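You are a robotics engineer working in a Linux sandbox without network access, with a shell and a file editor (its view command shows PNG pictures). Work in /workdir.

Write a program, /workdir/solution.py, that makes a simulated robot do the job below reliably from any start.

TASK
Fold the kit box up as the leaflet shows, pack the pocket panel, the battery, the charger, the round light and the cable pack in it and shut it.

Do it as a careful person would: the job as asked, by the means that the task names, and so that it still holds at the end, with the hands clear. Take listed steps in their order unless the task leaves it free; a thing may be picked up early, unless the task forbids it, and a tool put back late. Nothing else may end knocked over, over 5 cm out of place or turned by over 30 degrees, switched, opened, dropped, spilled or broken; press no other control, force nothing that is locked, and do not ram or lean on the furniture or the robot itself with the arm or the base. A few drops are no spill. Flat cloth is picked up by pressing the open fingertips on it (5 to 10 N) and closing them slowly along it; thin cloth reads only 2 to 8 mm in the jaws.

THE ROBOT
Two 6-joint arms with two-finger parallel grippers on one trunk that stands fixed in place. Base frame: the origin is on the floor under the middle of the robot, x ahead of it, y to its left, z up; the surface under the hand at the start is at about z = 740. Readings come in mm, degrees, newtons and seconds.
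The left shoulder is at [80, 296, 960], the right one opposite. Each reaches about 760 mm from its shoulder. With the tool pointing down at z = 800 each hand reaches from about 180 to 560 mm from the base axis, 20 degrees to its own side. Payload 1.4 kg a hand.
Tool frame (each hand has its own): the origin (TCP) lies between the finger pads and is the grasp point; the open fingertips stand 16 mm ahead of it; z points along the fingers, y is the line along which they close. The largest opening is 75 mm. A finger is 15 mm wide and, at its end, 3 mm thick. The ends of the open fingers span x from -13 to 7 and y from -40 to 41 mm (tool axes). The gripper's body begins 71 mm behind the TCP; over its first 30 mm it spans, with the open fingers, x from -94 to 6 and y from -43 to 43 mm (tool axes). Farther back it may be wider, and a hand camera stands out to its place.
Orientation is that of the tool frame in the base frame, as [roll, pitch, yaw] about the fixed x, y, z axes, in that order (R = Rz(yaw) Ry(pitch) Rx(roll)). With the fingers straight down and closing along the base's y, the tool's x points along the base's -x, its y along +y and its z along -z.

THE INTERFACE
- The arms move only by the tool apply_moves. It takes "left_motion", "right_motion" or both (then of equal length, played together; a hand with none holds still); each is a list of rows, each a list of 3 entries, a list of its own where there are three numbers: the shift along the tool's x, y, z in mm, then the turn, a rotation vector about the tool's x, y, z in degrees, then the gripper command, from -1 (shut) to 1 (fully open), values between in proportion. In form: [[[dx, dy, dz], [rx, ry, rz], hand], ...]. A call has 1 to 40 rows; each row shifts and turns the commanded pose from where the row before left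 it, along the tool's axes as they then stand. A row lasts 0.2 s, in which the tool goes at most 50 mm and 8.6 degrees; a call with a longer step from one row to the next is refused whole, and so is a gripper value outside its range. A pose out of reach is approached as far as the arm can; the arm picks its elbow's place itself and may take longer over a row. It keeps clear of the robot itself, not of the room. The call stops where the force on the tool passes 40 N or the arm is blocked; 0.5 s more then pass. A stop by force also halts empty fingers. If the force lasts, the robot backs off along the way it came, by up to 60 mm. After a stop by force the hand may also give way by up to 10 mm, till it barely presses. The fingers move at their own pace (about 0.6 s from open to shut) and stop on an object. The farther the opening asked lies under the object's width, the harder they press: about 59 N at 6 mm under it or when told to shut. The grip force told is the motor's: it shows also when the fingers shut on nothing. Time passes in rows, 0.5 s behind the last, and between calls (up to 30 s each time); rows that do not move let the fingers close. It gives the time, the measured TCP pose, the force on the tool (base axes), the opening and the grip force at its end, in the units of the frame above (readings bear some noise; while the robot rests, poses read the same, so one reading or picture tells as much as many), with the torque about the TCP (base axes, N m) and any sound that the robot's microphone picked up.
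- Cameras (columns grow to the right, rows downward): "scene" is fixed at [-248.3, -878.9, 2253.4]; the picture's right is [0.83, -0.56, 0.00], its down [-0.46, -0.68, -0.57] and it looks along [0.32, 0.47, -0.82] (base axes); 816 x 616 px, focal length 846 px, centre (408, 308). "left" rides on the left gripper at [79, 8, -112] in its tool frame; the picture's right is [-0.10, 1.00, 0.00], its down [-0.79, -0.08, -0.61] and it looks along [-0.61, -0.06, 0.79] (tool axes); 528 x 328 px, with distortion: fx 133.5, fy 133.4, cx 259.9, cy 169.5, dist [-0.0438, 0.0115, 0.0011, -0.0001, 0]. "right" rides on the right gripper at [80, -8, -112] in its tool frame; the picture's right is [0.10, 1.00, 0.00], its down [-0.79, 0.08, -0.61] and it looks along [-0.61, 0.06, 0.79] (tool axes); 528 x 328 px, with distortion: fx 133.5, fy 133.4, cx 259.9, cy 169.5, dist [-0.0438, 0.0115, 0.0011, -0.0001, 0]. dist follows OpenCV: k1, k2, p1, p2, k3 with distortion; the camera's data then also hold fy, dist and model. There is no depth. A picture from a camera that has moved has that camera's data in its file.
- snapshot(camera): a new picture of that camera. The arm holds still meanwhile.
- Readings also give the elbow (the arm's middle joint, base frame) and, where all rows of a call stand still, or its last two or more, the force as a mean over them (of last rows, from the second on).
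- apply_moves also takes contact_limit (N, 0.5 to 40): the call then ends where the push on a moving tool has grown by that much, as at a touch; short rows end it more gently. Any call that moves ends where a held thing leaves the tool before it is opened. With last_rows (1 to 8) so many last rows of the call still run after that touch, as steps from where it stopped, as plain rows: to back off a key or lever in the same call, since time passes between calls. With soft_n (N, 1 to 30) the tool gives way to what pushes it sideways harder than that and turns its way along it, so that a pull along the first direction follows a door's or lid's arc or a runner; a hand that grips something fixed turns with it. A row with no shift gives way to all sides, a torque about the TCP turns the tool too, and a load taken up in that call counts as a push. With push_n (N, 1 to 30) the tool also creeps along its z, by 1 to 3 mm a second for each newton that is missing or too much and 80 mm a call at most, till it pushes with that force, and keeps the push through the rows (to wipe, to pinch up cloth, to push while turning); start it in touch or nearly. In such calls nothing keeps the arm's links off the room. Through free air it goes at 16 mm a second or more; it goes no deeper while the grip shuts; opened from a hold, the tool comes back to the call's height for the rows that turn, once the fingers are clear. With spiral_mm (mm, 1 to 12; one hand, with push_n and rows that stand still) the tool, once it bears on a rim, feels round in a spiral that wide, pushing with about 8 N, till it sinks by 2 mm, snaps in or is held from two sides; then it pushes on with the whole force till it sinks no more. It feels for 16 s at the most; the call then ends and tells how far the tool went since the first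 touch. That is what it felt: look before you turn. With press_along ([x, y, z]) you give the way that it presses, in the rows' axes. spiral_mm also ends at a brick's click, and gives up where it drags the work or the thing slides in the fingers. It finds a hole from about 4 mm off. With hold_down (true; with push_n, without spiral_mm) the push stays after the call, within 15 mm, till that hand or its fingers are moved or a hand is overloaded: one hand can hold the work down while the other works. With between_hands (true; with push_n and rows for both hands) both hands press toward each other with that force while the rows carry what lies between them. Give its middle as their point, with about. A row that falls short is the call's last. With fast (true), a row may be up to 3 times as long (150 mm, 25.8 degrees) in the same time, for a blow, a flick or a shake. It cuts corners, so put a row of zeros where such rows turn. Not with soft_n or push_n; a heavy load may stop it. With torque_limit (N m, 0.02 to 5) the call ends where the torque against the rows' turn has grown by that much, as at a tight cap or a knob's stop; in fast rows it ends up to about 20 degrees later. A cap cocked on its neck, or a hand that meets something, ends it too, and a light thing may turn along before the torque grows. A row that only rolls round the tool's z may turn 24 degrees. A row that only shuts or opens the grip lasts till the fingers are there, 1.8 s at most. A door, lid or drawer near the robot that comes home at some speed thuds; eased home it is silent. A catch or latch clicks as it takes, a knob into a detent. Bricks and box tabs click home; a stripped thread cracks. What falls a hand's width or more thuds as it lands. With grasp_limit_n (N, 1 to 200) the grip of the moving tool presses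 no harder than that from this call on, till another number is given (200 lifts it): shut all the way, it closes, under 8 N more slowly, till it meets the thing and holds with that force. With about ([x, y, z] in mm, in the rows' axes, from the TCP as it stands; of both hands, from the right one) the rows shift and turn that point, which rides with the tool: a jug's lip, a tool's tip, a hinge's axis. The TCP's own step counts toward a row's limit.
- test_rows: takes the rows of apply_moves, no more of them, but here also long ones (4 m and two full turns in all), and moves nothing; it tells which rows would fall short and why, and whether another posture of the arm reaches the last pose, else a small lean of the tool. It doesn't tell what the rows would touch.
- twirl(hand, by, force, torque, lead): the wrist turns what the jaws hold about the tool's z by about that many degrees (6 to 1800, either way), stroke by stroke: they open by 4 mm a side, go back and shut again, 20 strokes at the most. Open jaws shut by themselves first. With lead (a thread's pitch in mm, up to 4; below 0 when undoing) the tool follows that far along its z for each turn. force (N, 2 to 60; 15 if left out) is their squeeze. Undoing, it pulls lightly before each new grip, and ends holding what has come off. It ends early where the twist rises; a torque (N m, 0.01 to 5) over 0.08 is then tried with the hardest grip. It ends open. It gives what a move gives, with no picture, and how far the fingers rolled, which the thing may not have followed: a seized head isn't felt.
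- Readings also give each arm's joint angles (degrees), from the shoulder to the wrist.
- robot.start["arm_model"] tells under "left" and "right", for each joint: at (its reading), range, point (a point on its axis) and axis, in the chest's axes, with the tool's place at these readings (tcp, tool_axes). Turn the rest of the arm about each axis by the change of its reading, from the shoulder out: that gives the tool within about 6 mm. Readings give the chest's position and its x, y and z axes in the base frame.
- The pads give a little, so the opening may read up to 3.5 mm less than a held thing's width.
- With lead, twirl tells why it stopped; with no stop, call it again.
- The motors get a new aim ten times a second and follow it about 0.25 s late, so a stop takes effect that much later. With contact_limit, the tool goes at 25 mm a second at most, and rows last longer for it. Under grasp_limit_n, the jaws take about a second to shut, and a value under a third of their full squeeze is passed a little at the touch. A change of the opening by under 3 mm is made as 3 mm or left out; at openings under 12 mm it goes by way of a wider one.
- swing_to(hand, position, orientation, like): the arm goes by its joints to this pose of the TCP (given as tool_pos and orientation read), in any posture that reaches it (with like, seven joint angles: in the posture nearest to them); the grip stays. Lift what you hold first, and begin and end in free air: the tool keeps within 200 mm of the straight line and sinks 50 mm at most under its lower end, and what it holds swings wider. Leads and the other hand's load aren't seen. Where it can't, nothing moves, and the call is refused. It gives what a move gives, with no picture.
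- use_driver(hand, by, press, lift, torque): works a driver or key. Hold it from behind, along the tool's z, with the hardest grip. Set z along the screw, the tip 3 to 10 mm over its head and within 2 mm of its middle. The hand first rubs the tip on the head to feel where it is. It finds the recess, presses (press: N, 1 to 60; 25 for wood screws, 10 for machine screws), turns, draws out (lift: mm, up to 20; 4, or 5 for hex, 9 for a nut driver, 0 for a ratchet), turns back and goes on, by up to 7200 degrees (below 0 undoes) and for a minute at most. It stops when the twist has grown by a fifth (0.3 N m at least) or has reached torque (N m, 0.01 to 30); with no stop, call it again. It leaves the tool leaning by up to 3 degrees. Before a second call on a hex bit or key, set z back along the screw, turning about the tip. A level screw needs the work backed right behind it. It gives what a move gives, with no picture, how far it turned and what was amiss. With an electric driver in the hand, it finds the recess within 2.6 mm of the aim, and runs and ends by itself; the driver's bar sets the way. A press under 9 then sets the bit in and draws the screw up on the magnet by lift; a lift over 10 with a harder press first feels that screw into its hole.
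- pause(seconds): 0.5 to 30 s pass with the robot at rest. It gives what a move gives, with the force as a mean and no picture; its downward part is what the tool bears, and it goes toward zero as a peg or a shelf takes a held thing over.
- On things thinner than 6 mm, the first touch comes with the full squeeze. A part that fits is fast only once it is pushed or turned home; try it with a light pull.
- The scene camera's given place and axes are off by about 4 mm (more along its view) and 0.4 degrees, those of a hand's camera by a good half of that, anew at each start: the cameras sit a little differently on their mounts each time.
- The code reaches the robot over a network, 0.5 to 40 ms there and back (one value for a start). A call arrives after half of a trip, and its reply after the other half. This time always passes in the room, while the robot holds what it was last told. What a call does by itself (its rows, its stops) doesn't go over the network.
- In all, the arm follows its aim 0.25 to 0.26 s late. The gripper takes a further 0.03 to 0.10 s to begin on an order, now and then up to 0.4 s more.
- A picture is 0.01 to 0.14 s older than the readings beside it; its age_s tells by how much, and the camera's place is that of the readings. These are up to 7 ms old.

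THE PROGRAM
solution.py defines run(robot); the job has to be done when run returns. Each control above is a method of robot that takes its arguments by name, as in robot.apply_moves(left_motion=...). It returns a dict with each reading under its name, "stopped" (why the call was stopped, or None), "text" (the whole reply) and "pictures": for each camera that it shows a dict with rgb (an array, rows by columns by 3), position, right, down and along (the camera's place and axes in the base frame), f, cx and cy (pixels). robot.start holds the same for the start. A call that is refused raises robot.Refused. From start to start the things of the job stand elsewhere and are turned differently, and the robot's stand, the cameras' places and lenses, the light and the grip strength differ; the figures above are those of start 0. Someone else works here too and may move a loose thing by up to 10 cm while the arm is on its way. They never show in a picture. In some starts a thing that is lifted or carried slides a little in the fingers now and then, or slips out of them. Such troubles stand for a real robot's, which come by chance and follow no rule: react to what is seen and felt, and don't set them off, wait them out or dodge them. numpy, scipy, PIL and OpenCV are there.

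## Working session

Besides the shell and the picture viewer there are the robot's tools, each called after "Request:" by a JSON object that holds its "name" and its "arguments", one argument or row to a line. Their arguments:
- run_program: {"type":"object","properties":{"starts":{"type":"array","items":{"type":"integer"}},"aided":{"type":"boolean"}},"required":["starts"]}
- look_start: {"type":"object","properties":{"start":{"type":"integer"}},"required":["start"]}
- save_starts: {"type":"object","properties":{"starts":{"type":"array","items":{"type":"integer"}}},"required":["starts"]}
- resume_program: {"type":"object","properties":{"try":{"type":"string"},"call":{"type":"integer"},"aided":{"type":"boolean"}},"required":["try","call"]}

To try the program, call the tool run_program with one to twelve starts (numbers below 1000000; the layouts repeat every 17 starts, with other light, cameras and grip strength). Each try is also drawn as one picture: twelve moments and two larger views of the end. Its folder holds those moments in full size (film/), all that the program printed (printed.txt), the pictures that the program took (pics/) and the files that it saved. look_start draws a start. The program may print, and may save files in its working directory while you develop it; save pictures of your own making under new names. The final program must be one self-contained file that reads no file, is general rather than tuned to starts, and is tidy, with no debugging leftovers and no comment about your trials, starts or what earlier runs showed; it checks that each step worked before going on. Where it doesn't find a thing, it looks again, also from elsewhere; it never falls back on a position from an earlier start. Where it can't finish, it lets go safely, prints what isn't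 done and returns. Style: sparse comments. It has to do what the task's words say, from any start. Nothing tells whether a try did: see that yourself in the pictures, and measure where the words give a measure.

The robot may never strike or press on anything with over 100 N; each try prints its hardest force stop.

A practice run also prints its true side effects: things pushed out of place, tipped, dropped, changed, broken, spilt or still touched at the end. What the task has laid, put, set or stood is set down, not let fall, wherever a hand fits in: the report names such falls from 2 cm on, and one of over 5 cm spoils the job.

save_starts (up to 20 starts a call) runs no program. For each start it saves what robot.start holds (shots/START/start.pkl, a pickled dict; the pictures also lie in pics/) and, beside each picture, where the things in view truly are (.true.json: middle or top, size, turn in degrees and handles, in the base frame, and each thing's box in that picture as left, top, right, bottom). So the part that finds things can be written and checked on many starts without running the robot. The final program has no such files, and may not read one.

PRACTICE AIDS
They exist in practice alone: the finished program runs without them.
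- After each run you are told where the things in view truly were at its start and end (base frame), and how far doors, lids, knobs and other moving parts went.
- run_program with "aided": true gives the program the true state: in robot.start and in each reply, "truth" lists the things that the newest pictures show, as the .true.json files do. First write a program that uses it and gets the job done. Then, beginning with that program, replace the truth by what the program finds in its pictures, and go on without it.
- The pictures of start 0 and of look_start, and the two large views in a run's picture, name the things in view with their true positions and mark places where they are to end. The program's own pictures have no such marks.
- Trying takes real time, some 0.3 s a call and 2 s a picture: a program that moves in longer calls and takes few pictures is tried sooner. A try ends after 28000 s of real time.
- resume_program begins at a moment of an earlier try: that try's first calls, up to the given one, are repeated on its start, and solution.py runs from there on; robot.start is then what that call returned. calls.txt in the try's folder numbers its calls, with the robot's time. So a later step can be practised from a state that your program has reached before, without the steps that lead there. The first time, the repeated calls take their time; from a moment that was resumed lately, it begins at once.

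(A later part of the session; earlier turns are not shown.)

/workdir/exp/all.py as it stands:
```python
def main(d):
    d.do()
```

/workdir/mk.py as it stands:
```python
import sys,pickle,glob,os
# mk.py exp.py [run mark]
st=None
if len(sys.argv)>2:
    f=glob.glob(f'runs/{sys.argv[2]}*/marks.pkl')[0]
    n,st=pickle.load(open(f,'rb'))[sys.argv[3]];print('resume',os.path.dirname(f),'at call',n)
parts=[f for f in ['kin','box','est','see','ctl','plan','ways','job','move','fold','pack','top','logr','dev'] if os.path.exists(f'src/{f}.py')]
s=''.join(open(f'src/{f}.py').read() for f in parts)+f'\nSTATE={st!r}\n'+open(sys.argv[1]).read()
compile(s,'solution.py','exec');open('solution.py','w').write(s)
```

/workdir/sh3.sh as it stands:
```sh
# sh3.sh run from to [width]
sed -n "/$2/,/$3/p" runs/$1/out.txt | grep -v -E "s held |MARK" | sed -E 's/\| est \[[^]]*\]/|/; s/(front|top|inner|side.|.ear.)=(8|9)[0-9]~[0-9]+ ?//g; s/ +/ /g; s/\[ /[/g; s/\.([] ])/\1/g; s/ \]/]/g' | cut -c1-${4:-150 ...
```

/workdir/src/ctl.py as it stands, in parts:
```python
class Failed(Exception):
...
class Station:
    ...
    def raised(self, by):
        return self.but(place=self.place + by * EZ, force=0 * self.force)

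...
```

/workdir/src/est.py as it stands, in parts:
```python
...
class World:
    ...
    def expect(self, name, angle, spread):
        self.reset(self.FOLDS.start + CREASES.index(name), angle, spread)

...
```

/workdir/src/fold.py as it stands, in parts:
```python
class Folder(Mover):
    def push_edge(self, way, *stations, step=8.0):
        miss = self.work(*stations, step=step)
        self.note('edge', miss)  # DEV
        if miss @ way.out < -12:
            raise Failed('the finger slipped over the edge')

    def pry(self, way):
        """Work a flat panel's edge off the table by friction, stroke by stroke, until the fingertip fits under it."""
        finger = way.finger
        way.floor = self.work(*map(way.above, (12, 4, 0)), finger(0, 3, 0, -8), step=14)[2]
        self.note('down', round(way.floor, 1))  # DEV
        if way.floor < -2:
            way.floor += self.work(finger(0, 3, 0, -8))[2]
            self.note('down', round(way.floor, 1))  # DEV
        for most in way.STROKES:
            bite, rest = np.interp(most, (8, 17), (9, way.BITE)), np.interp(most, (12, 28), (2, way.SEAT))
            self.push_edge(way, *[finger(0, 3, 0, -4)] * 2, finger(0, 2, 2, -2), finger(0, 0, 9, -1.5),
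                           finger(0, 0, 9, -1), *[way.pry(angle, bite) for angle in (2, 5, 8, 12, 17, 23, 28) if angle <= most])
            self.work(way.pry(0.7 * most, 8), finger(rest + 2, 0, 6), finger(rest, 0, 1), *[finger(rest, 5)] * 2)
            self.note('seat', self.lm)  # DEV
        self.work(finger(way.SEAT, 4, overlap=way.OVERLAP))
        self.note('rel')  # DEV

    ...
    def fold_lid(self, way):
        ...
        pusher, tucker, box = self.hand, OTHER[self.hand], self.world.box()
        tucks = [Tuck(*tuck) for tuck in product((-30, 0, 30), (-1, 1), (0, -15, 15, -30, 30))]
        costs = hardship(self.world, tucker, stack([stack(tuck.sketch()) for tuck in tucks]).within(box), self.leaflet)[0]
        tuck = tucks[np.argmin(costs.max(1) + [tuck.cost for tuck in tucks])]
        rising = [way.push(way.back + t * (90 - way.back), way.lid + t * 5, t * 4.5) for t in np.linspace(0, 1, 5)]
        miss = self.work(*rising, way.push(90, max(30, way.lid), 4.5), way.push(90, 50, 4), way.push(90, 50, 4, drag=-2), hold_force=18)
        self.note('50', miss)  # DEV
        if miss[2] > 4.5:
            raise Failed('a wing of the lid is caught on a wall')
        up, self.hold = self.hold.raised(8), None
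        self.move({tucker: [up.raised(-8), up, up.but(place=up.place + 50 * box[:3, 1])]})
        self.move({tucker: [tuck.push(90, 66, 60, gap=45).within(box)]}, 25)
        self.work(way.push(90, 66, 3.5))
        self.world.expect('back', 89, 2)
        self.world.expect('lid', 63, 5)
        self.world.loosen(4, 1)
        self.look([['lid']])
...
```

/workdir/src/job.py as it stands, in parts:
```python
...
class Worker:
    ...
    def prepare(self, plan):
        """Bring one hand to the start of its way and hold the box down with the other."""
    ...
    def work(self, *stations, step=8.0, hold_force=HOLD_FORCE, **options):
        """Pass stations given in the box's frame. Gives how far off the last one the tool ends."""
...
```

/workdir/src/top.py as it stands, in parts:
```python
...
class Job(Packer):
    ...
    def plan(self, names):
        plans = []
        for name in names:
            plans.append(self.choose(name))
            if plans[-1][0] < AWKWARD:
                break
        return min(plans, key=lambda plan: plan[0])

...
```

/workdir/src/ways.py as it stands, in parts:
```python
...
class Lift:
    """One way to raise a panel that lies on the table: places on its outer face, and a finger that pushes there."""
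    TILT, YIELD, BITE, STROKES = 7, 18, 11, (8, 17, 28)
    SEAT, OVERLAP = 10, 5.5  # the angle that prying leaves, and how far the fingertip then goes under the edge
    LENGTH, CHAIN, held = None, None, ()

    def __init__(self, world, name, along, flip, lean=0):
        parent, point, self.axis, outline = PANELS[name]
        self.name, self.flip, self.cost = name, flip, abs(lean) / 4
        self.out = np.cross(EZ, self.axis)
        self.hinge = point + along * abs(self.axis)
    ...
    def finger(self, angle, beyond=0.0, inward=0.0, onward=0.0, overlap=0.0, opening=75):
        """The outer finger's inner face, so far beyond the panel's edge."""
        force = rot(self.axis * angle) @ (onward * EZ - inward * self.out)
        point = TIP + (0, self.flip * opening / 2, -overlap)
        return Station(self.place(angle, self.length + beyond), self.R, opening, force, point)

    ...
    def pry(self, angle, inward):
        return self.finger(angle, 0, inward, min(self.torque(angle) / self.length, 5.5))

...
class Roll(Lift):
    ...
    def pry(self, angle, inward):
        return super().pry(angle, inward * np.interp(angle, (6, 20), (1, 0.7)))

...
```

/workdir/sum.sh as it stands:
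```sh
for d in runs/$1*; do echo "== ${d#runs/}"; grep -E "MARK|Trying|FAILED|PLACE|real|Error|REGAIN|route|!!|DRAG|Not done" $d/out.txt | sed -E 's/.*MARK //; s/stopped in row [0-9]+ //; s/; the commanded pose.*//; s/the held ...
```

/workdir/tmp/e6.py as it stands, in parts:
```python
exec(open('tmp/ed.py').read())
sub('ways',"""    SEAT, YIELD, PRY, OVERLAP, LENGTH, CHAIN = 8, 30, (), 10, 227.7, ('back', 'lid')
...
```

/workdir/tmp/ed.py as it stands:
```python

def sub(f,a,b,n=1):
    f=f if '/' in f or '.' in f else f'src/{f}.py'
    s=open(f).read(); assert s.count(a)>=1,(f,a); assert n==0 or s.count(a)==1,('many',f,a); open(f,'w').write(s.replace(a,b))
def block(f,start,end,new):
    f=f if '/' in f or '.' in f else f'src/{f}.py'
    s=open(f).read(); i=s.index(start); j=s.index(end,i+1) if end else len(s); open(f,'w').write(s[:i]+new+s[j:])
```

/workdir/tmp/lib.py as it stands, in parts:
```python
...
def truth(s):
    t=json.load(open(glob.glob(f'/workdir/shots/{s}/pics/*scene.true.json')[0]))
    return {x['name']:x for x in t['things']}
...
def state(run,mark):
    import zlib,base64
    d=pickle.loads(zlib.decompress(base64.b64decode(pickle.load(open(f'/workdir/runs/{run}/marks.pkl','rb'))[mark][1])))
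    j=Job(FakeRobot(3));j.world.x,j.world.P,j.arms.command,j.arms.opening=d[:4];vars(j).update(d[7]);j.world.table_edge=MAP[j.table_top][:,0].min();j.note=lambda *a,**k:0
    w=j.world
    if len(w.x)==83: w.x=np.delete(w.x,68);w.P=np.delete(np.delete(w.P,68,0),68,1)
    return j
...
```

Request:
{"name": "run_program", "arguments": {
  "starts": [85,78,108,82],
  "aided": true
}}

```text
start 85: the program ran to its end; ended at 1002 s after 374 calls; force stops 0; side effects: none; picture: runs/077_start85/film.png
truly, at the start (base frame, mm): kit box middle [368.0, 102.0, 741.0], turned 153.0 degrees; pocket panel middle [482.0, -249.0, 748.0], turned -173.0 degrees; kit box inside top [367.0, 101.0, 743.0], turned 153.0 degrees; battery middle [308.0, -423.0, 749.0], turned 58.0 degrees; charger middle [416.0, 481.0, 749.0], turned -90.0 degrees; round light middle [271.0, 492.0, 749.0], turned -163.0 degrees; cable pack middle [471.0, 375.0, 749.0], turned 19.0 degrees; kit box right front ear middle [308.0, 265.0, 741.0], turned to -0.0 degrees (shut 90.0, open 0.0); kit box inner wall middle [449.0, 260.0, 741.0], turned to -0.0 degrees (shut 90.0, open 0.0); kit box wall top middle [436.0, 234.0, 741.0], turned to -0.0 degrees (shut 90.0, open 0.0); kit box front wall middle [422.0, 207.0, 741.0], turned to -0.0 degrees (shut 90.0, open 0.0); kit box right side middle [254.0, 161.0, 741.0], turned to 0.0 degrees (shut 90.0, open 0.0); kit box lid flap middle [212.0, -200.0, 741.0], turned to 0.0 degrees (shut 90.0, open 0.0); kit box left front ear middle [536.0, 148.0, 741.0], turned to -0.0 degrees (shut 90.0, open 0.0); kit box left lid wing middle [365.0, -160.0, 741.0], turned to 0.0 degrees (shut 90.0, open 0.0); kit box left side middle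 [482.0, 43.0, 741.0], turned to 0.0 degrees (shut 90.0, open 0.0)
truly, at the end (base frame, mm): kit box inside top [382.0, 6.0, 743.0], turned -164.0 degrees; kit box right back ear middle [337.0, -98.0, 768.0], turned to 89.5 degrees (shut 90.0, open 0.0); kit box wall top middle [356.0, 93.0, 795.0], turned to 84.7 degrees (shut 90.0, open 0.0); kit box front wall middle [355.0, 96.0, 768.0], turned to 89.5 degrees (shut 90.0, open 0.0); kit box inner wall middle [357.0, 89.0, 769.0], turned to 94.4 degrees (shut 90.0, open 0.0); kit box lid flap middle [359.0, 85.0, 770.0], turned to 86.8 degrees (shut 90.0, open 0.0); kit box back wall middle [408.0, -81.0, 768.0], turned to 87.7 degrees (shut 90.0, open 0.0); kit box right lid wing middle [290.0, -23.0, 773.0], turned to 92.3 degrees (shut 90.0, open 0.0); kit box right side middle [284.0, -21.0, 768.0], turned to 89.9 degrees (shut 90.0, open 0.0); kit box lid middle [383.0, 1.0, 793.0], turned to 93.0 degrees (shut 90.0, open 0.0)
truly, parts that move: kit box right front ear turns from 90 (shut) to 0 (open) degrees: -0 at the start, -35.5 to 149.2 on the way, 89.6 at the end; kit box inner wall turns from 90 (shut) to 0 (open) degrees: -0 at the start, -0 to 108.8 on the way, 94.4 at the end; kit box wall top turns from 90 (shut) to 0 (open) degrees: -0 at the start, -0 to 97.9 on the way, 84.7 at the end; kit box front wall turns from 90 (shut) to 0 (open) degrees: -0 at the start, -1.1 to 90.5 on the way, 89.5 at the end; kit box right side turns from 90 (shut) to 0 (open) degrees: 0 at the start, 0 to 148.6 on the way, 89.9 at the end; kit box lid flap turns from 90 (shut) to 0 (open) degrees: 0 at the start, -16.1 to 115.2 on the way, 86.8 at the end; kit box left front ear turns from 90 (shut) to 0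 (open) degrees: -0 at the start, -12.3 to 149.6 on the way, 89.6 at the end; kit box left lid wing turns from 90 (shut) to 0 (open) degrees: 0 at the start, 0 to 155.3 on the way, 92.1 at the end

start 78: the program ran to its end; ended at 893 s after 342 calls; force stops 0; side effects: none; picture: runs/077_start78/film.png
truly, at the start (base frame, mm): kit box middle [369.0, -11.0, 741.0], turned -167.0 degrees; pocket panel middle [444.0, -465.0, 748.0], turned 156.0 degrees; kit box inside top [369.0, -13.0, 743.0], turned -167.0 degrees; battery middle [269.0, -525.0, 749.0], turned 149.0 degrees; charger middle [210.0, 394.0, 749.0], turned 18.0 degrees; round light middle [394.0, 300.0, 749.0], turned -176.0 degrees; cable pack middle [274.0, 253.0, 749.0], turned -124.0 degrees; kit box inner wall middle [328.0, 161.0, 741.0], turned to -0.0 degrees (shut 90.0, open 0.0); kit box wall top middle [335.0, 133.0, 741.0], turned to -0.0 degrees (shut 90.0, open 0.0); kit box front wall middle [342.0, 104.0, 741.0], turned to -0.0 degrees (shut 90.0, open 0.0); kit box left front ear middle [466.0, 132.0, 741.0], turned to -0.0 degrees (shut 90.0, open 0.0); kit box right front ear middle [217.0, 73.0, 741.0], turned to -0.0 degrees (shut 90.0, open 0.0); kit box left side middle [494.0, 18.0, 741.0], turned to 0.0 degrees (shut 90.0, open 0.0); kit box right lid wing middle [309.0, -267.0, 741.0], turned to 0.0 degrees (shut 90.0, open 0.0); kit box lid flap middle [448.0, -342.0, 741.0], turned to 0.0 degrees (shut 90.0, open 0.0); kit box right side middle [244.0, -41.0, 741.0], turned to 0.0 degrees (shut 90.0, open 0.0)
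truly, at the end (base frame, mm): kit box middle [377.0, 31.0, 741.0], turned -172.0 degrees; kit box inside top [377.0, 30.0, 743.0], turned -172.0 degrees; kit box wall top middle [365.0, 119.0, 795.0], turned to 85.9 degrees (shut 90.0, open 0.0); kit box front wall middle [364.0, 122.0, 768.0], turned to 89.5 degrees (shut 90.0, open 0.0); kit box inner wall middle [365.0, 115.0, 769.0], turned to 93.3 degrees (shut 90.0, open 0.0); kit box lid flap middle [366.0, 111.0, 773.0], turned to 87.6 degrees (shut 90.0, open 0.0); kit box right back ear middle [317.0, -66.0, 768.0], turned to 89.5 degrees (shut 90.0, open 0.0); kit box back wall middle [389.0, -60.0, 768.0], turned to 87.6 degrees (shut 90.0, open 0.0); kit box lid middle [378.0, 24.0, 795.0], turned to 92.1 degrees (shut 90.0, open 0.0); kit box right lid wing middle [282.0, 15.0, 774.0], turned to 92.4 degrees (shut 90.0, open 0.0); kit box right side middle [276.0, 17.0, 768.0], turned to 89.8 degrees (shut 90.0, open 0.0); kit box left side middle [478.0, 45.0, 768.0], turned to 89.2 degrees (shut 90.0, open 0.0)
truly, parts that move: kit box inner wall turns from 90 (shut) to 0 (open) degrees: -0 at the start, -0 to 111 on the way, 93.3 at the end; kit box wall top turns from 90 (shut) to 0 (open) degrees: -0 at the start, -0.2 to 98 on the way, 85.9 at the end; kit box front wall turns from 90 (shut) to 0 (open) degrees: -0 at the start, -0.2 to 90.6 on the way, 89.5 at the end; kit box left front ear turns from 90 (shut) to 0 (open) degrees: -0 at the start, -27.9 to 149.7 on the way, 89.6 at the end; kit box right front ear turns from 90 (shut) to 0 (open) degrees: -0 at the start, -27.9 to 149.1 on the way, 89.6 at the end; kit box left side turns from 90 (shut) to 0 (open) degrees: 0 at the start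, 0 to 147 on the way, 89.2 at the end; kit box right lid wing turns from 90 (shut) to 0 (open) degrees: 0 at the start, 0 to 155.9 on the way, 92.4 at the end; kit box lid flap turns from 90 (shut) to 0 (open) degrees: 0 at the start, -17.6 to 115.4 on the way, 87.6 at the end

start 108: the program ran to its end; ended at 934 s after 354 calls; force stops 0; side effects: none; picture: runs/077_start108/film.png
truly, at the start (base frame, mm): kit box middle [327.0, -120.0, 741.0], turned -2.0 degrees; pocket panel middle [537.0, -484.0, 748.0], turned -35.0 degrees; kit box inside top [327.0, -119.0, 743.0], turned -2.0 degrees; battery middle [361.0, -492.0, 749.0], turned -75.0 degrees; charger middle [435.0, 366.0, 749.0], turned 145.0 degrees; round light middle [265.0, 299.0, 749.0], turned -45.0 degrees; cable pack middle [332.0, 369.0, 749.0], turned -83.0 degrees; kit box inner wall middle [322.0, -298.0, 741.0], turned to -0.0 degrees (shut 90.0, open 0.0); kit box wall top middle [323.0, -268.0, 741.0], turned to -0.0 degrees (shut 90.0, open 0.0); kit box front wall middle [324.0, -238.0, 741.0], turned to -0.0 degrees (shut 90.0, open 0.0); kit box left front ear middle [196.0, -234.0, 741.0], turned to -0.0 degrees (shut 90.0, open 0.0); kit box lid flap middle [336.0, 219.0, 741.0], turned to 0.0 degrees (shut 90.0, open 0.0); kit box right front ear middle [452.0, -241.0, 741.0], turned to -0.0 degrees (shut 90.0, open 0.0); kit box left side middle [199.0, -117.0, 741.0], turned to 0.0 degrees (shut 90.0, open 0.0); kit box lid middle [333.0, 111.0, 741.0], turned to 0.0 degrees (shut 90.0, open 0.0)
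truly, at the end (base frame, mm): kit box inside top [341.0, -8.0, 743.0], turned -16.0 degrees; kit box wall top middle [316.0, -95.0, 795.0], turned to 89.0 degrees (shut 90.0, open 0.0); kit box front wall middle [315.0, -98.0, 768.0], turned to 89.5 degrees (shut 90.0, open 0.0); kit box left back ear middle [295.0, 95.0, 768.0], turned to 89.5 degrees (shut 90.0, open 0.0); kit box lid flap middle [318.0, -87.0, 771.0], turned to 86.8 degrees (shut 90.0, open 0.0); kit box back wall middle [365.0, 80.0, 768.0], turned to 87.7 degrees (shut 90.0, open 0.0); kit box left lid wing middle [249.0, 20.0, 773.0], turned to 92.5 degrees (shut 90.0, open 0.0); kit box right side middle [438.0, -37.0, 768.0], turned to 89.4 degrees (shut 90.0, open 0.0); kit box lid middle [342.0, -3.0, 794.0], turned to 92.9 degrees (shut 90.0, open 0.0); kit box left side middle [242.0, 18.0, 768.0], turned to 89.7 degrees (shut 90.0, open 0.0)
truly, parts that move: kit box inner wall turns from 90 (shut) to 0 (open) degrees: -0 at the start, -0 to 110.9 on the way, 90.2 at the end; kit box wall top turns from 90 (shut) to 0 (open) degrees: -0 at the start, -0 to 97.5 on the way, 89 at the end; kit box front wall turns from 90 (shut) to 0 (open) degrees: -0 at the start, -0 to 90.6 on the way, 89.5 at the end; kit box left front ear turns from 90 (shut) to 0 (open) degrees: -0 at the start, -27.9 to 149.6 on the way, 89.6 at the end; kit box lid flap turns from 90 (shut) to 0 (open) degrees: 0 at the start, -17.8 to 115.4 on the way, 86.8 at the end; kit box right front ear turns from 90 (shut) to 0 (open) degrees: -0 at the start, -36.3 to 149.9 on the way, 89.6 at the end; kit box left side turns from 90 (shut) to 0 (open) degrees: 0 at the start, 0 to 146.6 on the way, 89.7 at the end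; kit box lid turns from 90 (shut) to 0 (open) degrees: 0 at the start, -0.2 to 92.9 on the way, 92.9 at the end

start 82: the program ran to its end; ended at 875 s after 347 calls; force stops 0; side effects: none; picture: runs/077_start82/film.png
truly, at the start (base frame, mm): kit box middle [443.0, 36.0, 741.0], turned 146.0 degrees; pocket panel middle [530.0, -412.0, 748.0], turned 94.0 degrees; kit box inside top [442.0, 34.0, 743.0], turned 146.0 degrees; battery middle [319.0, -409.0, 749.0], turned -70.0 degrees; charger middle [325.0, 328.0, 749.0], turned -120.0 degrees; round light middle [556.0, 411.0, 749.0], turned -175.0 degrees; cable pack middle [603.0, 285.0, 749.0], turned 142.0 degrees; kit box right side middle [337.0, 108.0, 741.0], turned to 0.0 degrees (shut 90.0, open 0.0); kit box right front ear middle [404.0, 205.0, 741.0], turned to -0.0 degrees (shut 90.0, open 0.0); kit box lid flap middle [251.0, -244.0, 741.0], turned to 0.0 degrees (shut 90.0, open 0.0); kit box right back ear middle [271.0, 11.0, 741.0], turned to 0.0 degrees (shut 90.0, open 0.0); kit box left lid wing middle [408.0, -224.0, 741.0], turned to 0.0 degrees (shut 90.0, open 0.0); kit box front wall middle [510.0, 133.0, 741.0], turned to -0.0 degrees (shut 90.0, open 0.0); kit box back wall middle [376.0, -62.0, 741.0], turned to -0.0 degrees (shut 90.0, open 0.0); kit box wall top middle [527.0, 158.0, 741.0], turned to -0.0 degrees (shut 90.0, open 0.0); kit box inner wall middle [544.0, 182.0, 741.0], turned to -0.0 degrees (shut 90.0, open 0.0)
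truly, at the end (base frame, mm): kit box inside top [363.0, 14.0, 743.0], turned -164.0 degrees; kit box wall top middle [338.0, 100.0, 795.0], turned to 87.4 degrees (shut 90.0, open 0.0); kit box front wall middle [337.0, 104.0, 768.0], turned to 89.5 degrees (shut 90.0, open 0.0); kit box inner wall middle [339.0, 97.0, 769.0], turned to 91.8 degrees (shut 90.0, open 0.0); kit box lid flap middle [340.0, 92.0, 771.0], turned to 87.0 degrees (shut 90.0, open 0.0); kit box right back ear middle [317.0, -90.0, 768.0], turned to 89.5 degrees (shut 90.0, open 0.0); kit box back wall middle [388.0, -74.0, 768.0], turned to 87.7 degrees (shut 90.0, open 0.0); kit box lid middle [364.0, 8.0, 794.0], turned to 92.8 degrees (shut 90.0, open 0.0); kit box left side middle [460.0, 43.0, 768.0], turned to 89.3 degrees (shut 90.0, open 0.0); kit box right lid wing middle [271.0, -15.0, 773.0], turned to 92.5 degrees (shut 90.0, open 0.0); kit box right side middle [265.0, -13.0, 768.0], turned to 89.9 degrees (shut 90.0, open 0.0)
truly, parts that move: kit box right side turns from 90 (shut) to 0 (open) degrees: 0 at the start, 0 to 148.3 on the way, 89.9 at the end; kit box right front ear turns from 90 (shut) to 0 (open) degrees: -0 at the start, -34.4 to 149.6 on the way, 89.6 at the end; kit box lid flap turns from 90 (shut) to 0 (open) degrees: 0 at the start, -16 to 115.4 on the way, 87 at the end; kit box right back ear turns from 90 (shut) to 0 (open) degrees: 0 at the start, -34.3 to 159.6 on the way, 89.5 at the end; kit box left lid wing turns from 90 (shut) to 0 (open) degrees: 0 at the start, 0 to 155.6 on the way, 92.1 at the end; kit box front wall turns from 90 (shut) to 0 (open) degrees: -0 at the start, -0 to 90.5 on the way, 89.5 at the end; kit box back wall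 turns from 90 (shut) to 0 (open) degrees: -0 at the start, -0.6 to 90.6 on the way, 87.7 at the end; kit box wall top turns from 90 (shut) to 0 (open) degrees: -0 at the start, -0 to 98 on the way, 87.4 at the end
```

```bash
cd /workdir; sh sum.sh 077 1200
```

```text
== 077_start108
cal 20;side- 44;PLACE 3 [ 404 -170 -156];side+ 77;fear+ 88;fear- 99;bear+ 110;PLACE 3 [ 390 -150 -164];bear- 130;front 159;flap 174;back 186;PLACE 3 [ 446 -210 -148];wing+ 206;wing- 217;PLACE 5 [334 -10 164];flap 237;pocket panel 250;battery 263;!! 267 (left hand): LOST;TRY a hand was held up.;charger 293;charger 306;round light 319;cable pack 332;lid 354;real 1373 cpu 402;

== 077_start78
cal 20;side+ 44;side- 68;fear+ 79;fear- 90;fear- 101;bear+ 112;bear- 123;!! 142 (left hand): LOST;front 153;flap 168;PLACE 4 [362 10 -8];back 189;PLACE 2 [418 130 -24];wing+ 209;PLACE 4 [460 130 -32];wing- 229;PLACE 4 [376 30 8];flap 249;pocket panel 251;pocket panel 264;battery 277;DRAG left 2.6 [80] [ 0 0 18] 15;charger 281;charger 294;round light 307;cable pack 320;lid 342;real 1262 cpu 351;

== 077_start82
cal 20;side+ 44;side- 68;fear- 79;bear- 90;PLACE 0 [390 30 -8];fear+ 110;bear+ 121;!! 140 (left hand): LOST;front 147;TRY the finger slipped over the edge.;TRY the finger slipped over the edge.;flap 188;back 200;PLACE 1 [418 130 -24];wing+ 220;PLACE 2 [460 150 -32];wing- 240;PLACE 5 [362 10 16];flap 260;pocket panel 273;battery 286;charger 299;round light 312;cable pack 325;lid 347;real 1381 cpu 425;

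== 077_start85
cal 20;side+ 44;TRY the finger slipped over the edge.;side- 82;fear+ 93;fear- 104;PLACE 4 [376 130 -16];bear- 124;bear- 135;bear+ 146;front 171;flap 186;back 198;wing+ 209;PLACE 3 [460 210 -24];wing- 229;PLACE 3 [376 10 16];flap 249;DRAG right 2.6 [ -0 -120 0] [ 16] 25;pocket panel 251;DRAG right 4.3 [-103.9 -60 0 ] [ 16] 45;pocket panel 255;pocket panel 268;battery 281;charger 294;!! 299 (left hand): LOST;TRY an arm was held up on its way.;round light 326;round light 339;cable pack 352;lid 374;real 1528 cpu 471;
```

```bash
cd /workdir && cp -r src tmp/src_077 && sh sh3.sh 077_start82 "MARK front" "MARK flap" 105 | grep -v -E "hold|look" | head -24; sh sh3.sh 077_start85 "MARK side+" "Trying" 105 | grep -v -E "hold|look"; sh sh3.sh 077_start108 "MARK battery" "MARK charger" 170;  sh sh3.sh 077_start85 "MARK charger" "MARK round" 170
```

```text
PLAN flap right [-50 -317.7] flip -1 lean 0 cost 0.2 [0 0.1 15 -30 -200]
370s down 0.8 #152 b393,29,-8 F [-0.4 -0.5 5.9] w75
372s edge [-2.1 19.5 1.7] #153 b393,29,-8 F [0 -0.1 -1.2] w75
Trying again, as the finger slipped over the edge.
PLAN flap right [-25 -317.7] flip -1 lean 0 cost 0.1 [0 0.1 15 -30 -200]
391s down 0.8 #164 b392,28,-8 F [1.6 0 5.5] w75
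393s edge [0.7 -1.3 1.5] #165 b392,28,-8 lf=9 F [0.5 -8.8 -2.4] w75
395s seat [-0.8 -1.8 0.8] #166 b392,28,-8 lf=0 F [1 -0.1 1.1] w75
397s edge [-2.4 27 2.3] #167 b392,28,-8 lf=2 F [-1.5 -0.8 0.6] w75
Trying again, as the finger slipped over the edge.
PLAN flap right [0 -317.7] flip -1 lean 0 cost 0.1 [0 0.1 15 0 -200]
416s down 0.7 #178 b392,28,-8 F [-0.9 -0.4 6.6] w75
419s edge [-0.3 -0.7 0.4] #179 b392,28,-8 lf=10 F [-0.9 -9.5 -1.4] w75
420s seat [-0.6 -1.3 1.9] #180 b392,28,-8 lf=4 F [0.1 -0.2 -0.2] w75
423s edge [2.1 -0.2 0.3] #181 b392,28,-8 lf=22 F [0.6 -11.2 -1] w75
425s seat [0.9 -1.2 1.7] #182 b392,28,-8 lf=7 F [0.7 -0.5 0.1] w75
428s edge [2.2 2.6 0.6] #183 b392,28,-8 lf=38 F [0.7 -9.6 1.7] w75
430s seat [-0.9 -0.9 1.8] #184 b392,28,-8 lf=16 F [-0.8 0.7 0.2] w75
431s rel #185 b392,28,-8 F [-2.4 -0 0.9] w75
PLAN side- left [-101.5 70] flip 1 lean 0 cost 3.7 [1.6 1 30 60 30]
105s down 0.6 #49 b368,102,-27 F [-0.9 0.1 10.9] w75
107s edge [-0.2 -0.4 0.7] #50 b368,102,-27 rs=8 F [-10.2 0.5 -3] w75
109s seat [2.7 -0.5 0.9] #51 b368,102,-27 rs=0 F [-1.2 -1.3 0.7] w75
112s edge [69.6 11.2 10.9] #52 b366,102,-27 F [0.7 0.2 -0.1] w75
Trying again, as the finger slipped over the edge.
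GRIP charger left 0.8 40 0
charg 0.8 748s sight [435 365 740 146] true [435.0, 366.0, 749.0] 145.0 #265 b339,-10,164 F [1.4 0.7 0.1] w75
751s around [1.6 1.2 1.8] #266 b339,-10,164 F [0.1 1.3 0.3] w75
!! 267 stopped in row 10 (left hand): the held thing left the tool; the commanded pose is now the measured one []
762s look [231, 171, 90] #273 b339,-10,164 | back=35~1 lid=7~2 flap=63~2 wing+=92~1 wing-=91~4
GRIP round light left 0.0 48 0
round 0.5 858s sight [273 495 740 153] true [271.0, 492.0, 749.0] -163.0 #296 b381,9,17 F [-0.2 -0.8 0.6] w75
861s around [1 1.7 1.1] #297 b381,9,17 F [0.4 0.5 0] w75
864s lifted [-0.4 -0.7 -1.4] #298 b381,9,17 F [-0.7 0.9 -1] w46
!! 299 stopped in row 11 (left hand): the held thing left the tool; the commanded pose is now the measured one []
875s look [180, 259, 163] #306 b381,9,17 | back=36~1 lid=7~1 flap=68~2 wing+=90~1 wing-=93~1
```

```bash
cd /workdir && cat src/pack.py
```

```text
SQUEEZE = 30.0


class Packer(Folder):
    def check_packed(self, name):
        """An item is packed when it lies near its slot, clear of where the lid's wings and flap come down."""
        pose = inv(self.world.box()) @ self.items[name]
        x, y, _ = apply(pose, item_outline(name)).T
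        if abs(x).max() < 90 and y.min() > -88 and y.max() < 75 and gap(pose, slot(self.world, name))[0] < 14:
            self.finished.add(name)
            del self.items[name]

    def sight(self, hand, name, near, reach, floor=None):
        """Where this hand's camera shows an item within reach of a place, or None."""
        if floor is None:
            floor = CARD * (abs(apply(inv(self.world.box()), near)[:2]).max() < 100)
        area = self.table_top & (np.linalg.norm((MAP - near)[..., :2], axis=-1) < reach)
        pose = find_item(self.world, [self.arms.picture(hand)], self.table_colours, name, area, floor, near)
        self.note('sight', None if pose is None else np.r_[pose[:3, 3], atan2d(pose[1, 0], pose[0, 0])], self.arms.robot.item(name))  # DEV
        return pose

    def seek(self, name):
        self.items.pop(name, None)
        for views in (VIEWS, FAR_VIEWS):
            self.find_items(self.look_around(views), [name])
            if name in self.items:
                return
        raise Failed(f'the {name} is not to be seen')

    def choose_grip(self, name, pose):
        """The cost of the best way to pack an item, its hand, and its grip as it takes and as it leaves the item."""
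        grips, plans = ways_for(self.world, name), []
        pairs = [[a.cost if (a.lean, a.width) == (b.lean, b.width) else np.inf for b in grips] for a in grips]
        taking = stack([stack([grip.station, grip.station.raised(50)]) for grip in grips]).within(pose)
        leaving = stack([stack(grip.sketch()) for grip in grips]).within(self.world.box())
        for hand in HANDS:
            taken = hardship(self.world, hand, taking, self.obstacles([name]), spare=6)[0].max(1)
            left = hardship(self.world, hand, leaving, self.obstacles(ITEMS), spare=6)[0].max(1)
            total = taken[:, None] + left + pairs + 4 * (hand != nearer_hand(pose))
            i, j = np.unravel_index(total.argmin(), total.shape)
            plans.append((total.min(), hand, grips[i], grips[j], left.min()))
        return min(plans, key=lambda plan: plan[0])

    def confirm(self, name):
        """The item's exact pose as the working hand sees it, or None if it does not lie as it was thought to."""
        pose = self.items.pop(name)
        seen = self.sight(self.hand, name, pose[:3, 3], 140)
        if seen is None:
            return None
        alike = np.arange(0, 360, 1 if ITEMS[name][0] == ITEMS[name][1] else 180)
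        seen = self.items[name] = min(seen @ frame(rz(alike)), key=lambda T: gap(T, pose)[1])
        return None if apart(seen, pose, 20, 12) else seen

    def choose_drag(self, name):
        """The cost of the best way to drag an item nearer, the fingertips' station on it, and the shift."""
        pose, points, (turns, tilts) = self.items[name], self.obstacles([name]), leanings((0, 15, 25, 35, 45, 55, 68))
        corner = min(item_outline(name), key=lambda p: apply(pose, p)[0])
        spots = np.outer((0, 0.55), corner) + ITEMS[name][2] * EZ
        touches, tree, plans = Station(apply(pose, spots)[:, None], turns, 0), cKDTree(points), []
        for heading, far in product(range(0, 360, 30), (40, 80, 120)):
            shift = rz(heading) @ EX * far
            trail = apply(pose, item_points(name)) + np.linspace(0.3 * shift, shift, 6)[:, None]
            if tree.query(trail)[0].min() > 8 and trail[..., 0].min() > self.world.table_edge + 10:
                costs = np.max([hardship(self.world, self.hand, touches.but(place=touches.place + by), points)[0]
                                for by in (30 * EZ, 0, shift)], 0) + tilts / 20 + (tilts / 50) ** 4 + [[0], [2]]
                i, j = np.unravel_index(costs.argmin(), costs.shape)
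                if costs.min() < 40:
                    later = self.choose_grip(name, frame(None, 0.85 * shift) @ pose)[0]
                    touch = Station(spots[i], pose[:3, :3].T @ turns[j], 0)
                    plans.append((costs.min() + min(later, 30 + later / 40) + far / 100, touch, shift))
        return min(plans, key=lambda plan: plan[0], default=(np.inf, None, None))

    def draw_nearer(self, name):
        """Drag an item under the shut fingertips to where it can be taken."""
        pose = self.items[name]
        hand = self.hand = nearer_hand(pose)
        _, touch, shift = self.choose_drag(name)
        if not touch:
            del self.items[name]
            raise Failed(f'the {name} is out of reach')
        print('DRAG', hand, round(_, 1), shift, touch.place, round(np.degrees(np.arccos(-touch.R[2, 2]))))  # DEV
        self.travel({**REST, hand: touch.within(pose).raised(30)})
        seen = self.confirm(name)
        if seen is None and name in self.items:
            return
        pose = self.items.pop(name, pose)
        touch = touch.within(pose)
        self.move({hand: [touch.raised(6), touch, touch.but(force=-4 * EZ)]}, 8)
        self.note('touch', self.arms.miss(hand))  # DEV
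        if seen is None and self.arms.miss(hand)[2] < -8:
            raise Failed(f'the {name} is not under the fingers')
        touch = touch.but(place=touch.place + self.arms.miss(hand), force=4 * unit(shift) - 9 * EZ)
        end = touch.but(place=touch.place + shift)
        self.move({hand: [touch, end, end.raised(0), end.raised(45)]}, 8)
        self.items[name] = frame(None, shift) @ pose

    def take(self, name, grip):
        """Pick an item up. Gives the station that it was taken at, or None if it is not where it was thought to be."""
        hand = self.hand
        self.travel({**REST, hand: grip.raised(50).within(self.items[name])})
        if self.confirm(name) is None:
            return None
        around = grip.within(self.items.pop(name))
        self.move({hand: [around.raised(40), around.raised(20), around, around]}, 10)
        self.note('around', self.arms.miss(hand))  # DEV
        if self.arms.miss(hand)[2] > 7:
            raise Failed(f'a finger came down on the {name}')
        shut = around.but(opening=0)
        self.move({hand: [shut] * 6 + [shut.raised(8), shut.raised(35)]}, grasp_limit_n=SQUEEZE)
        self.note('lifted', self.arms.miss(hand))  # DEV
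        if self.arms.width(hand) < 10:
            raise Failed(f'the {name} is not in the hand')
        return shut

    def set_down(self, down):
        hand = self.hand
        self.move({hand: [down.raised(45), down.raised(24)]}, 14)
        down = down.but(place=down.place - np.clip(self.arms.miss(hand), -5, 5))
        self.move({hand: [down.raised(22), down.raised(4), down, down.but(force=-3 * EZ)]}, 6)
        self.note('laid', self.arms.miss(hand))  # DEV
        down = down.raised(max(self.arms.miss(hand)[2] - 1, 0)).but(opening=self.arms.width(hand) + 8)
        self.move({hand: [down] * 5 + [down.raised(20), down.raised(70), *[down.raised(70).but(opening=75)] * 2]}, grasp_limit_n=200)

    def stow(self, name, grip):
        hand, grip, place = self.hand, grip.but(opening=0), slot(self.world, name)
        self.travel({hand: grip.raised(70).within(self.world.box() @ place)}, apply(inv(grip.pose()), item_points(name)))
        self.world.loosen(1, 0.3, 0.5)
        if self.look([['back']]) > 15:
            return self.stow(name, grip)
        held = self.arms.pose(hand) @ inv(grip.pose())
        seen = self.sight(hand, name, held[:3, 3], 50, held[2, 3] - TABLE)
        if seen is not None:
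            along = unit(np.cross(grip.R[:, 1], EZ))
            slid = np.clip(apply(inv(held), seen[:3, 3]) @ along, -30, 30)
            print('slid', round(slid, 1))  # DEV
            grip = grip.but(place=grip.place - along * slid * (abs(slid) > 3))
        down = grip.within(self.world.box() @ place)
        self.move({hand: [down.raised(66)]})
        self.set_down(down)
        seen = self.sight(hand, name, down.place, 60)
        if seen is not None:
            self.items[name] = seen

    def pack(self, name, taking, leaving):
        """Take an item to its slot; if that fails while it is still held, put it back."""
        source = self.take(name, taking)
        try:
            if source:
                self.stow(name, leaving)
        except Failed:
            self.arms.wait(1)
            if self.arms.width(self.hand) > 10 and self.arms.opening[self.hand] == 0:
                self.travel({self.hand: source.raised(45)}, apply(inv(taking.pose()), item_points(name)))
                self.set_down(source)
            raise
```

```bash
cd /workdir && cat > exp/pry.py <<'E'
def main(d):
    way = d.prepare(d.plan(['side-'])); finger = way.finger
    floor = d.work(*map(way.above, (12, 4, 0)), finger(0, 3, 0, -8), step=14)[2]
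    for bias in (0, .6, 1.2, 1.8, 2.4, -1):
        out = []
        for kind in range(3):
          for rep in range(2):
            way.floor = floor + bias
            d.work(*[finger(2, 5)] * 2)
            start = [[*[finger(0, 3, 0, -4)] * 2, finger(0, 2, 2, -2), finger(0, 0, 9, -1.5), finger(0, 0, 9, -1)],
                     [*[finger(0, 3, 0, -8)] * 2, finger(0, 2, 4, -5), finger(0, 0, 9, -5), finger(0, 0, 9, -3), finger(0, 0, 9, -1)],
                     [*[finger(0, 3, 0, -9)] * 2, finger(0, 0, 10, -9), finger(0, 0, 10, -6), finger(0, 0, 10, -3), finger(0, 0, 9, -1)]][kind]
            m = d.work(*start, *[way.pry(a, 9) for a in (2, 5, 8)])
            slip = m @ way.out < -12
            out.append('SLIP' if slip else '%.1f' % d.r.truth['kit box right side']['now'])
            if slip: d.work(finger(0, 0, 3).raised(15), finger(0, 6).raised(15))
            else: d.work(way.pry(5.6, 8), finger(4, 0, 6), finger(2, 0, 1))
            out[-1] += '/%.1f' % d.r.truth['kit box right side']['now']
        print(bias, *out, d.r.state()[:20])
E
python3 mk.py exp/pry.py 077_start85 side+
```

```text
resume runs/077_start85 at call 44
```

Request:
{"name": "resume_program", "arguments": {
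  "try": "077_start85",
  "call": 44,
  "aided": true
}}

```text
start 85: the program ran to its end; ended at 289 s after 113 calls; force stops 0; side effects: kb box is still touched; kb box right side is still touched; picture: runs/078_start85/film.png
truly, at the start (base frame, mm): kit box middle [368.0, 102.0, 741.0], turned 153.0 degrees; pocket panel middle [482.0, -249.0, 748.0], turned -173.0 degrees; kit box inside top [367.0, 101.0, 743.0], turned 153.0 degrees; battery middle [308.0, -423.0, 749.0], turned 58.0 degrees; charger middle [416.0, 481.0, 749.0], turned -90.0 degrees; round light middle [271.0, 492.0, 749.0], turned -163.0 degrees; cable pack middle [471.0, 375.0, 749.0], turned 19.0 degrees; kit box right front ear middle [308.0, 265.0, 741.0], turned to -0.0 degrees (shut 90.0, open 0.0); kit box inner wall middle [449.0, 260.0, 741.0], turned to -0.0 degrees (shut 90.0, open 0.0); kit box wall top middle [436.0, 234.0, 741.0], turned to -0.0 degrees (shut 90.0, open 0.0); kit box front wall middle [422.0, 207.0, 741.0], turned to -0.0 degrees (shut 90.0, open 0.0); kit box right side middle [254.0, 161.0, 741.0], turned to 0.0 degrees (shut 90.0, open 0.0); kit box lid flap middle [212.0, -200.0, 741.0], turned to 0.0 degrees (shut 90.0, open 0.0); kit box left front ear middle [536.0, 148.0, 741.0], turned to -0.0 degrees (shut 90.0, open 0.0); kit box left lid wing middle [365.0, -160.0, 741.0], turned to 0.0 degrees (shut 90.0, open 0.0); kit box left side middle [482.0, 43.0, 741.0], turned to 0.0 degrees (shut 90.0, open 0.0)
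truly, at the end (base frame, mm): kit box middle [369.0, 100.0, 741.0], turned 151.0 degrees; pocket panel middle [482.0, -249.0, 748.0], turned -173.0 degrees; kit box inside top [369.0, 99.0, 743.0], turned 151.0 degrees; battery middle [308.0, -423.0, 749.0], turned 58.0 degrees; charger middle [416.0, 481.0, 749.0], turned -90.0 degrees; round light middle [271.0, 492.0, 749.0], turned -163.0 degrees; cable pack middle [471.0, 375.0, 749.0], turned 19.0 degrees; kit box left side middle [460.0, 50.0, 768.0], turned to 85.6 degrees (shut 90.0, open 0.0); kit box right front ear middle [315.0, 265.0, 742.0], turned to 0.0 degrees (shut 90.0, open 0.0); kit box right side middle [257.0, 163.0, 742.0], turned to 0.2 degrees (shut 90.0, open 0.0); kit box left front ear middle [522.0, 149.0, 767.0], turned to -12.1 degrees (shut 90.0, open 0.0); kit box front wall middle [427.0, 204.0, 742.0], turned to 0.4 degrees (shut 90.0, open 0.0); kit box wall top middle [441.0, 230.0, 742.0], turned to -0.0 degrees (shut 90.0, open 0.0); kit box left back ear middle [408.0, -55.0, 767.0], turned to -12.1 degrees (shut 90.0, open 0.0); kit box back wall middle [312.0, -3.0, 741.0], turned to 0.1 degrees (shut 90.0, open 0.0); kit box inner wall middle [456.0, 255.0, 742.0], turned to -0.0 degrees (shut 90.0, open 0.0)
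truly, parts that move: kit box right front ear turns from 90 (shut) to 0 (open) degrees: -0 at the start, -0 to -0 on the way, 0 at the end; kit box inner wall turns from 90 (shut) to 0 (open) degrees: -0 at the start, -0 to -0 on the way, -0 at the end; kit box wall top turns from 90 (shut) to 0 (open) degrees: -0 at the start, -0 to -0 on the way, -0 at the end; kit box front wall turns from 90 (shut) to 0 (open) degrees: -0 at the start, -0 to 0.4 on the way, 0.4 at the end; kit box right side turns from 90 (shut) to 0 (open) degrees: 0 at the start, 0 to 11.1 on the way, 0.2 at the end; kit box lid flap turns from 90 (shut) to 0 (open) degrees: 0 at the start, 0 to 0 on the way, 0 at the end; kit box left front ear turns from 90 (shut) to 0 (open) degrees: -0 at the start, -12.3 to -0 on the way, -12.1 at the end; kit box left lid wing turns from 90 (shut) to 0 (open) degrees: 0 at the start, 0 to 0 on the way, -0 at the end
```

```bash
cd /workdir && cut -c1-120 runs/078*/out.txt
```

```text
PLAN side- left [-101.5   70. ] flip 1 lean 0 cost 3.7 [ 1.6  1.  30.  60.  30. ]
98s look [102, 190] #47 b368,102,-27 lbe=-12 lfe=-12 ls=86 | est [366.  103.7 -27.7] side+=85~0 fear+=-12~0 bear+=-12~0
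101s hold [-0.7 -0.9  0.3] #48 b368,102,-27  F [ 0.8 -0.   0.6] w75
0 7.7/1.3 8.7/1.0 8.2/1.4 7.9/1.0 8.6/1.0 8.5/1.1 #67 b368,102,-28 
0.6 9.5/1.3 9.1/1.3 9.1/1.4 8.2/1.2 9.0/1.3 9.7/1.0 #85 b369,101,-28 
1.2 9.8/1.2 9.5/0.9 8.8/1.2 9.5/0.6 9.0/0.3 8.6/0.7 #103 b369,101,-28 
1.8 SLIP/0.6 SLIP/0.5 9.8/0.7 9.1/1.0 9.9/0.8 9.6/0.9 #121 b369,101,-29 
2.4 SLIP/0.0 SLIP/0.0 SLIP/0.2 9.7/0.5 11.0/0.9 11.1/0.6 #139 b369,101,-29 
-1 7.4/1.3 9.0/1.2 8.4/0.9 8.0/0.9 8.1/0.9 9.1/0.2 #157 b369,100,-29 
real 270 cpu 8
```

```bash
cd /workdir && python3 - <<'E'
exec(open('tmp/ed.py').read())
block('fold',"        for most in way.STROKES:","            self.work(way.pry(0.7",'''        for most, rest in ((16, 0.4 * way.SEAT + 0.5), (28, way.SEAT)):
            biting = [finger(0, 3, 0, -9)] * 2 + [finger(0, 0, 10, -down) for down in (9, 6, 3, 1)]
            self.push_edge(way, *biting, *[way.pry(angle, way.BITE) for angle in (2, 5, 8, 12, 16, 22, 28) if angle <= most])
''')
sub('ways',"TILT, YIELD, BITE, STROKES = 7, 18, 11, (8, 17, 28)","TILT, YIELD, BITE = 7, 18, 11")
sub('fold',"off the table by friction, stroke by stroke, until","off the table by friction, in two strokes, until")
sub('fold',"""            raise Failed('a wing of the lid is caught""","""            for wing in ('wing+', 'wing-'):
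                self.world.expect(wing, 84, 6)
                self.finished.discard(wing)
            raise Failed('a wing of the lid is caught""")
E
python3 mk.py exp/all.py; python3 -c "print([s%17 for s in (85,78,108,82,75)])"
```

```text
[0, 10, 6, 14, 7]
```

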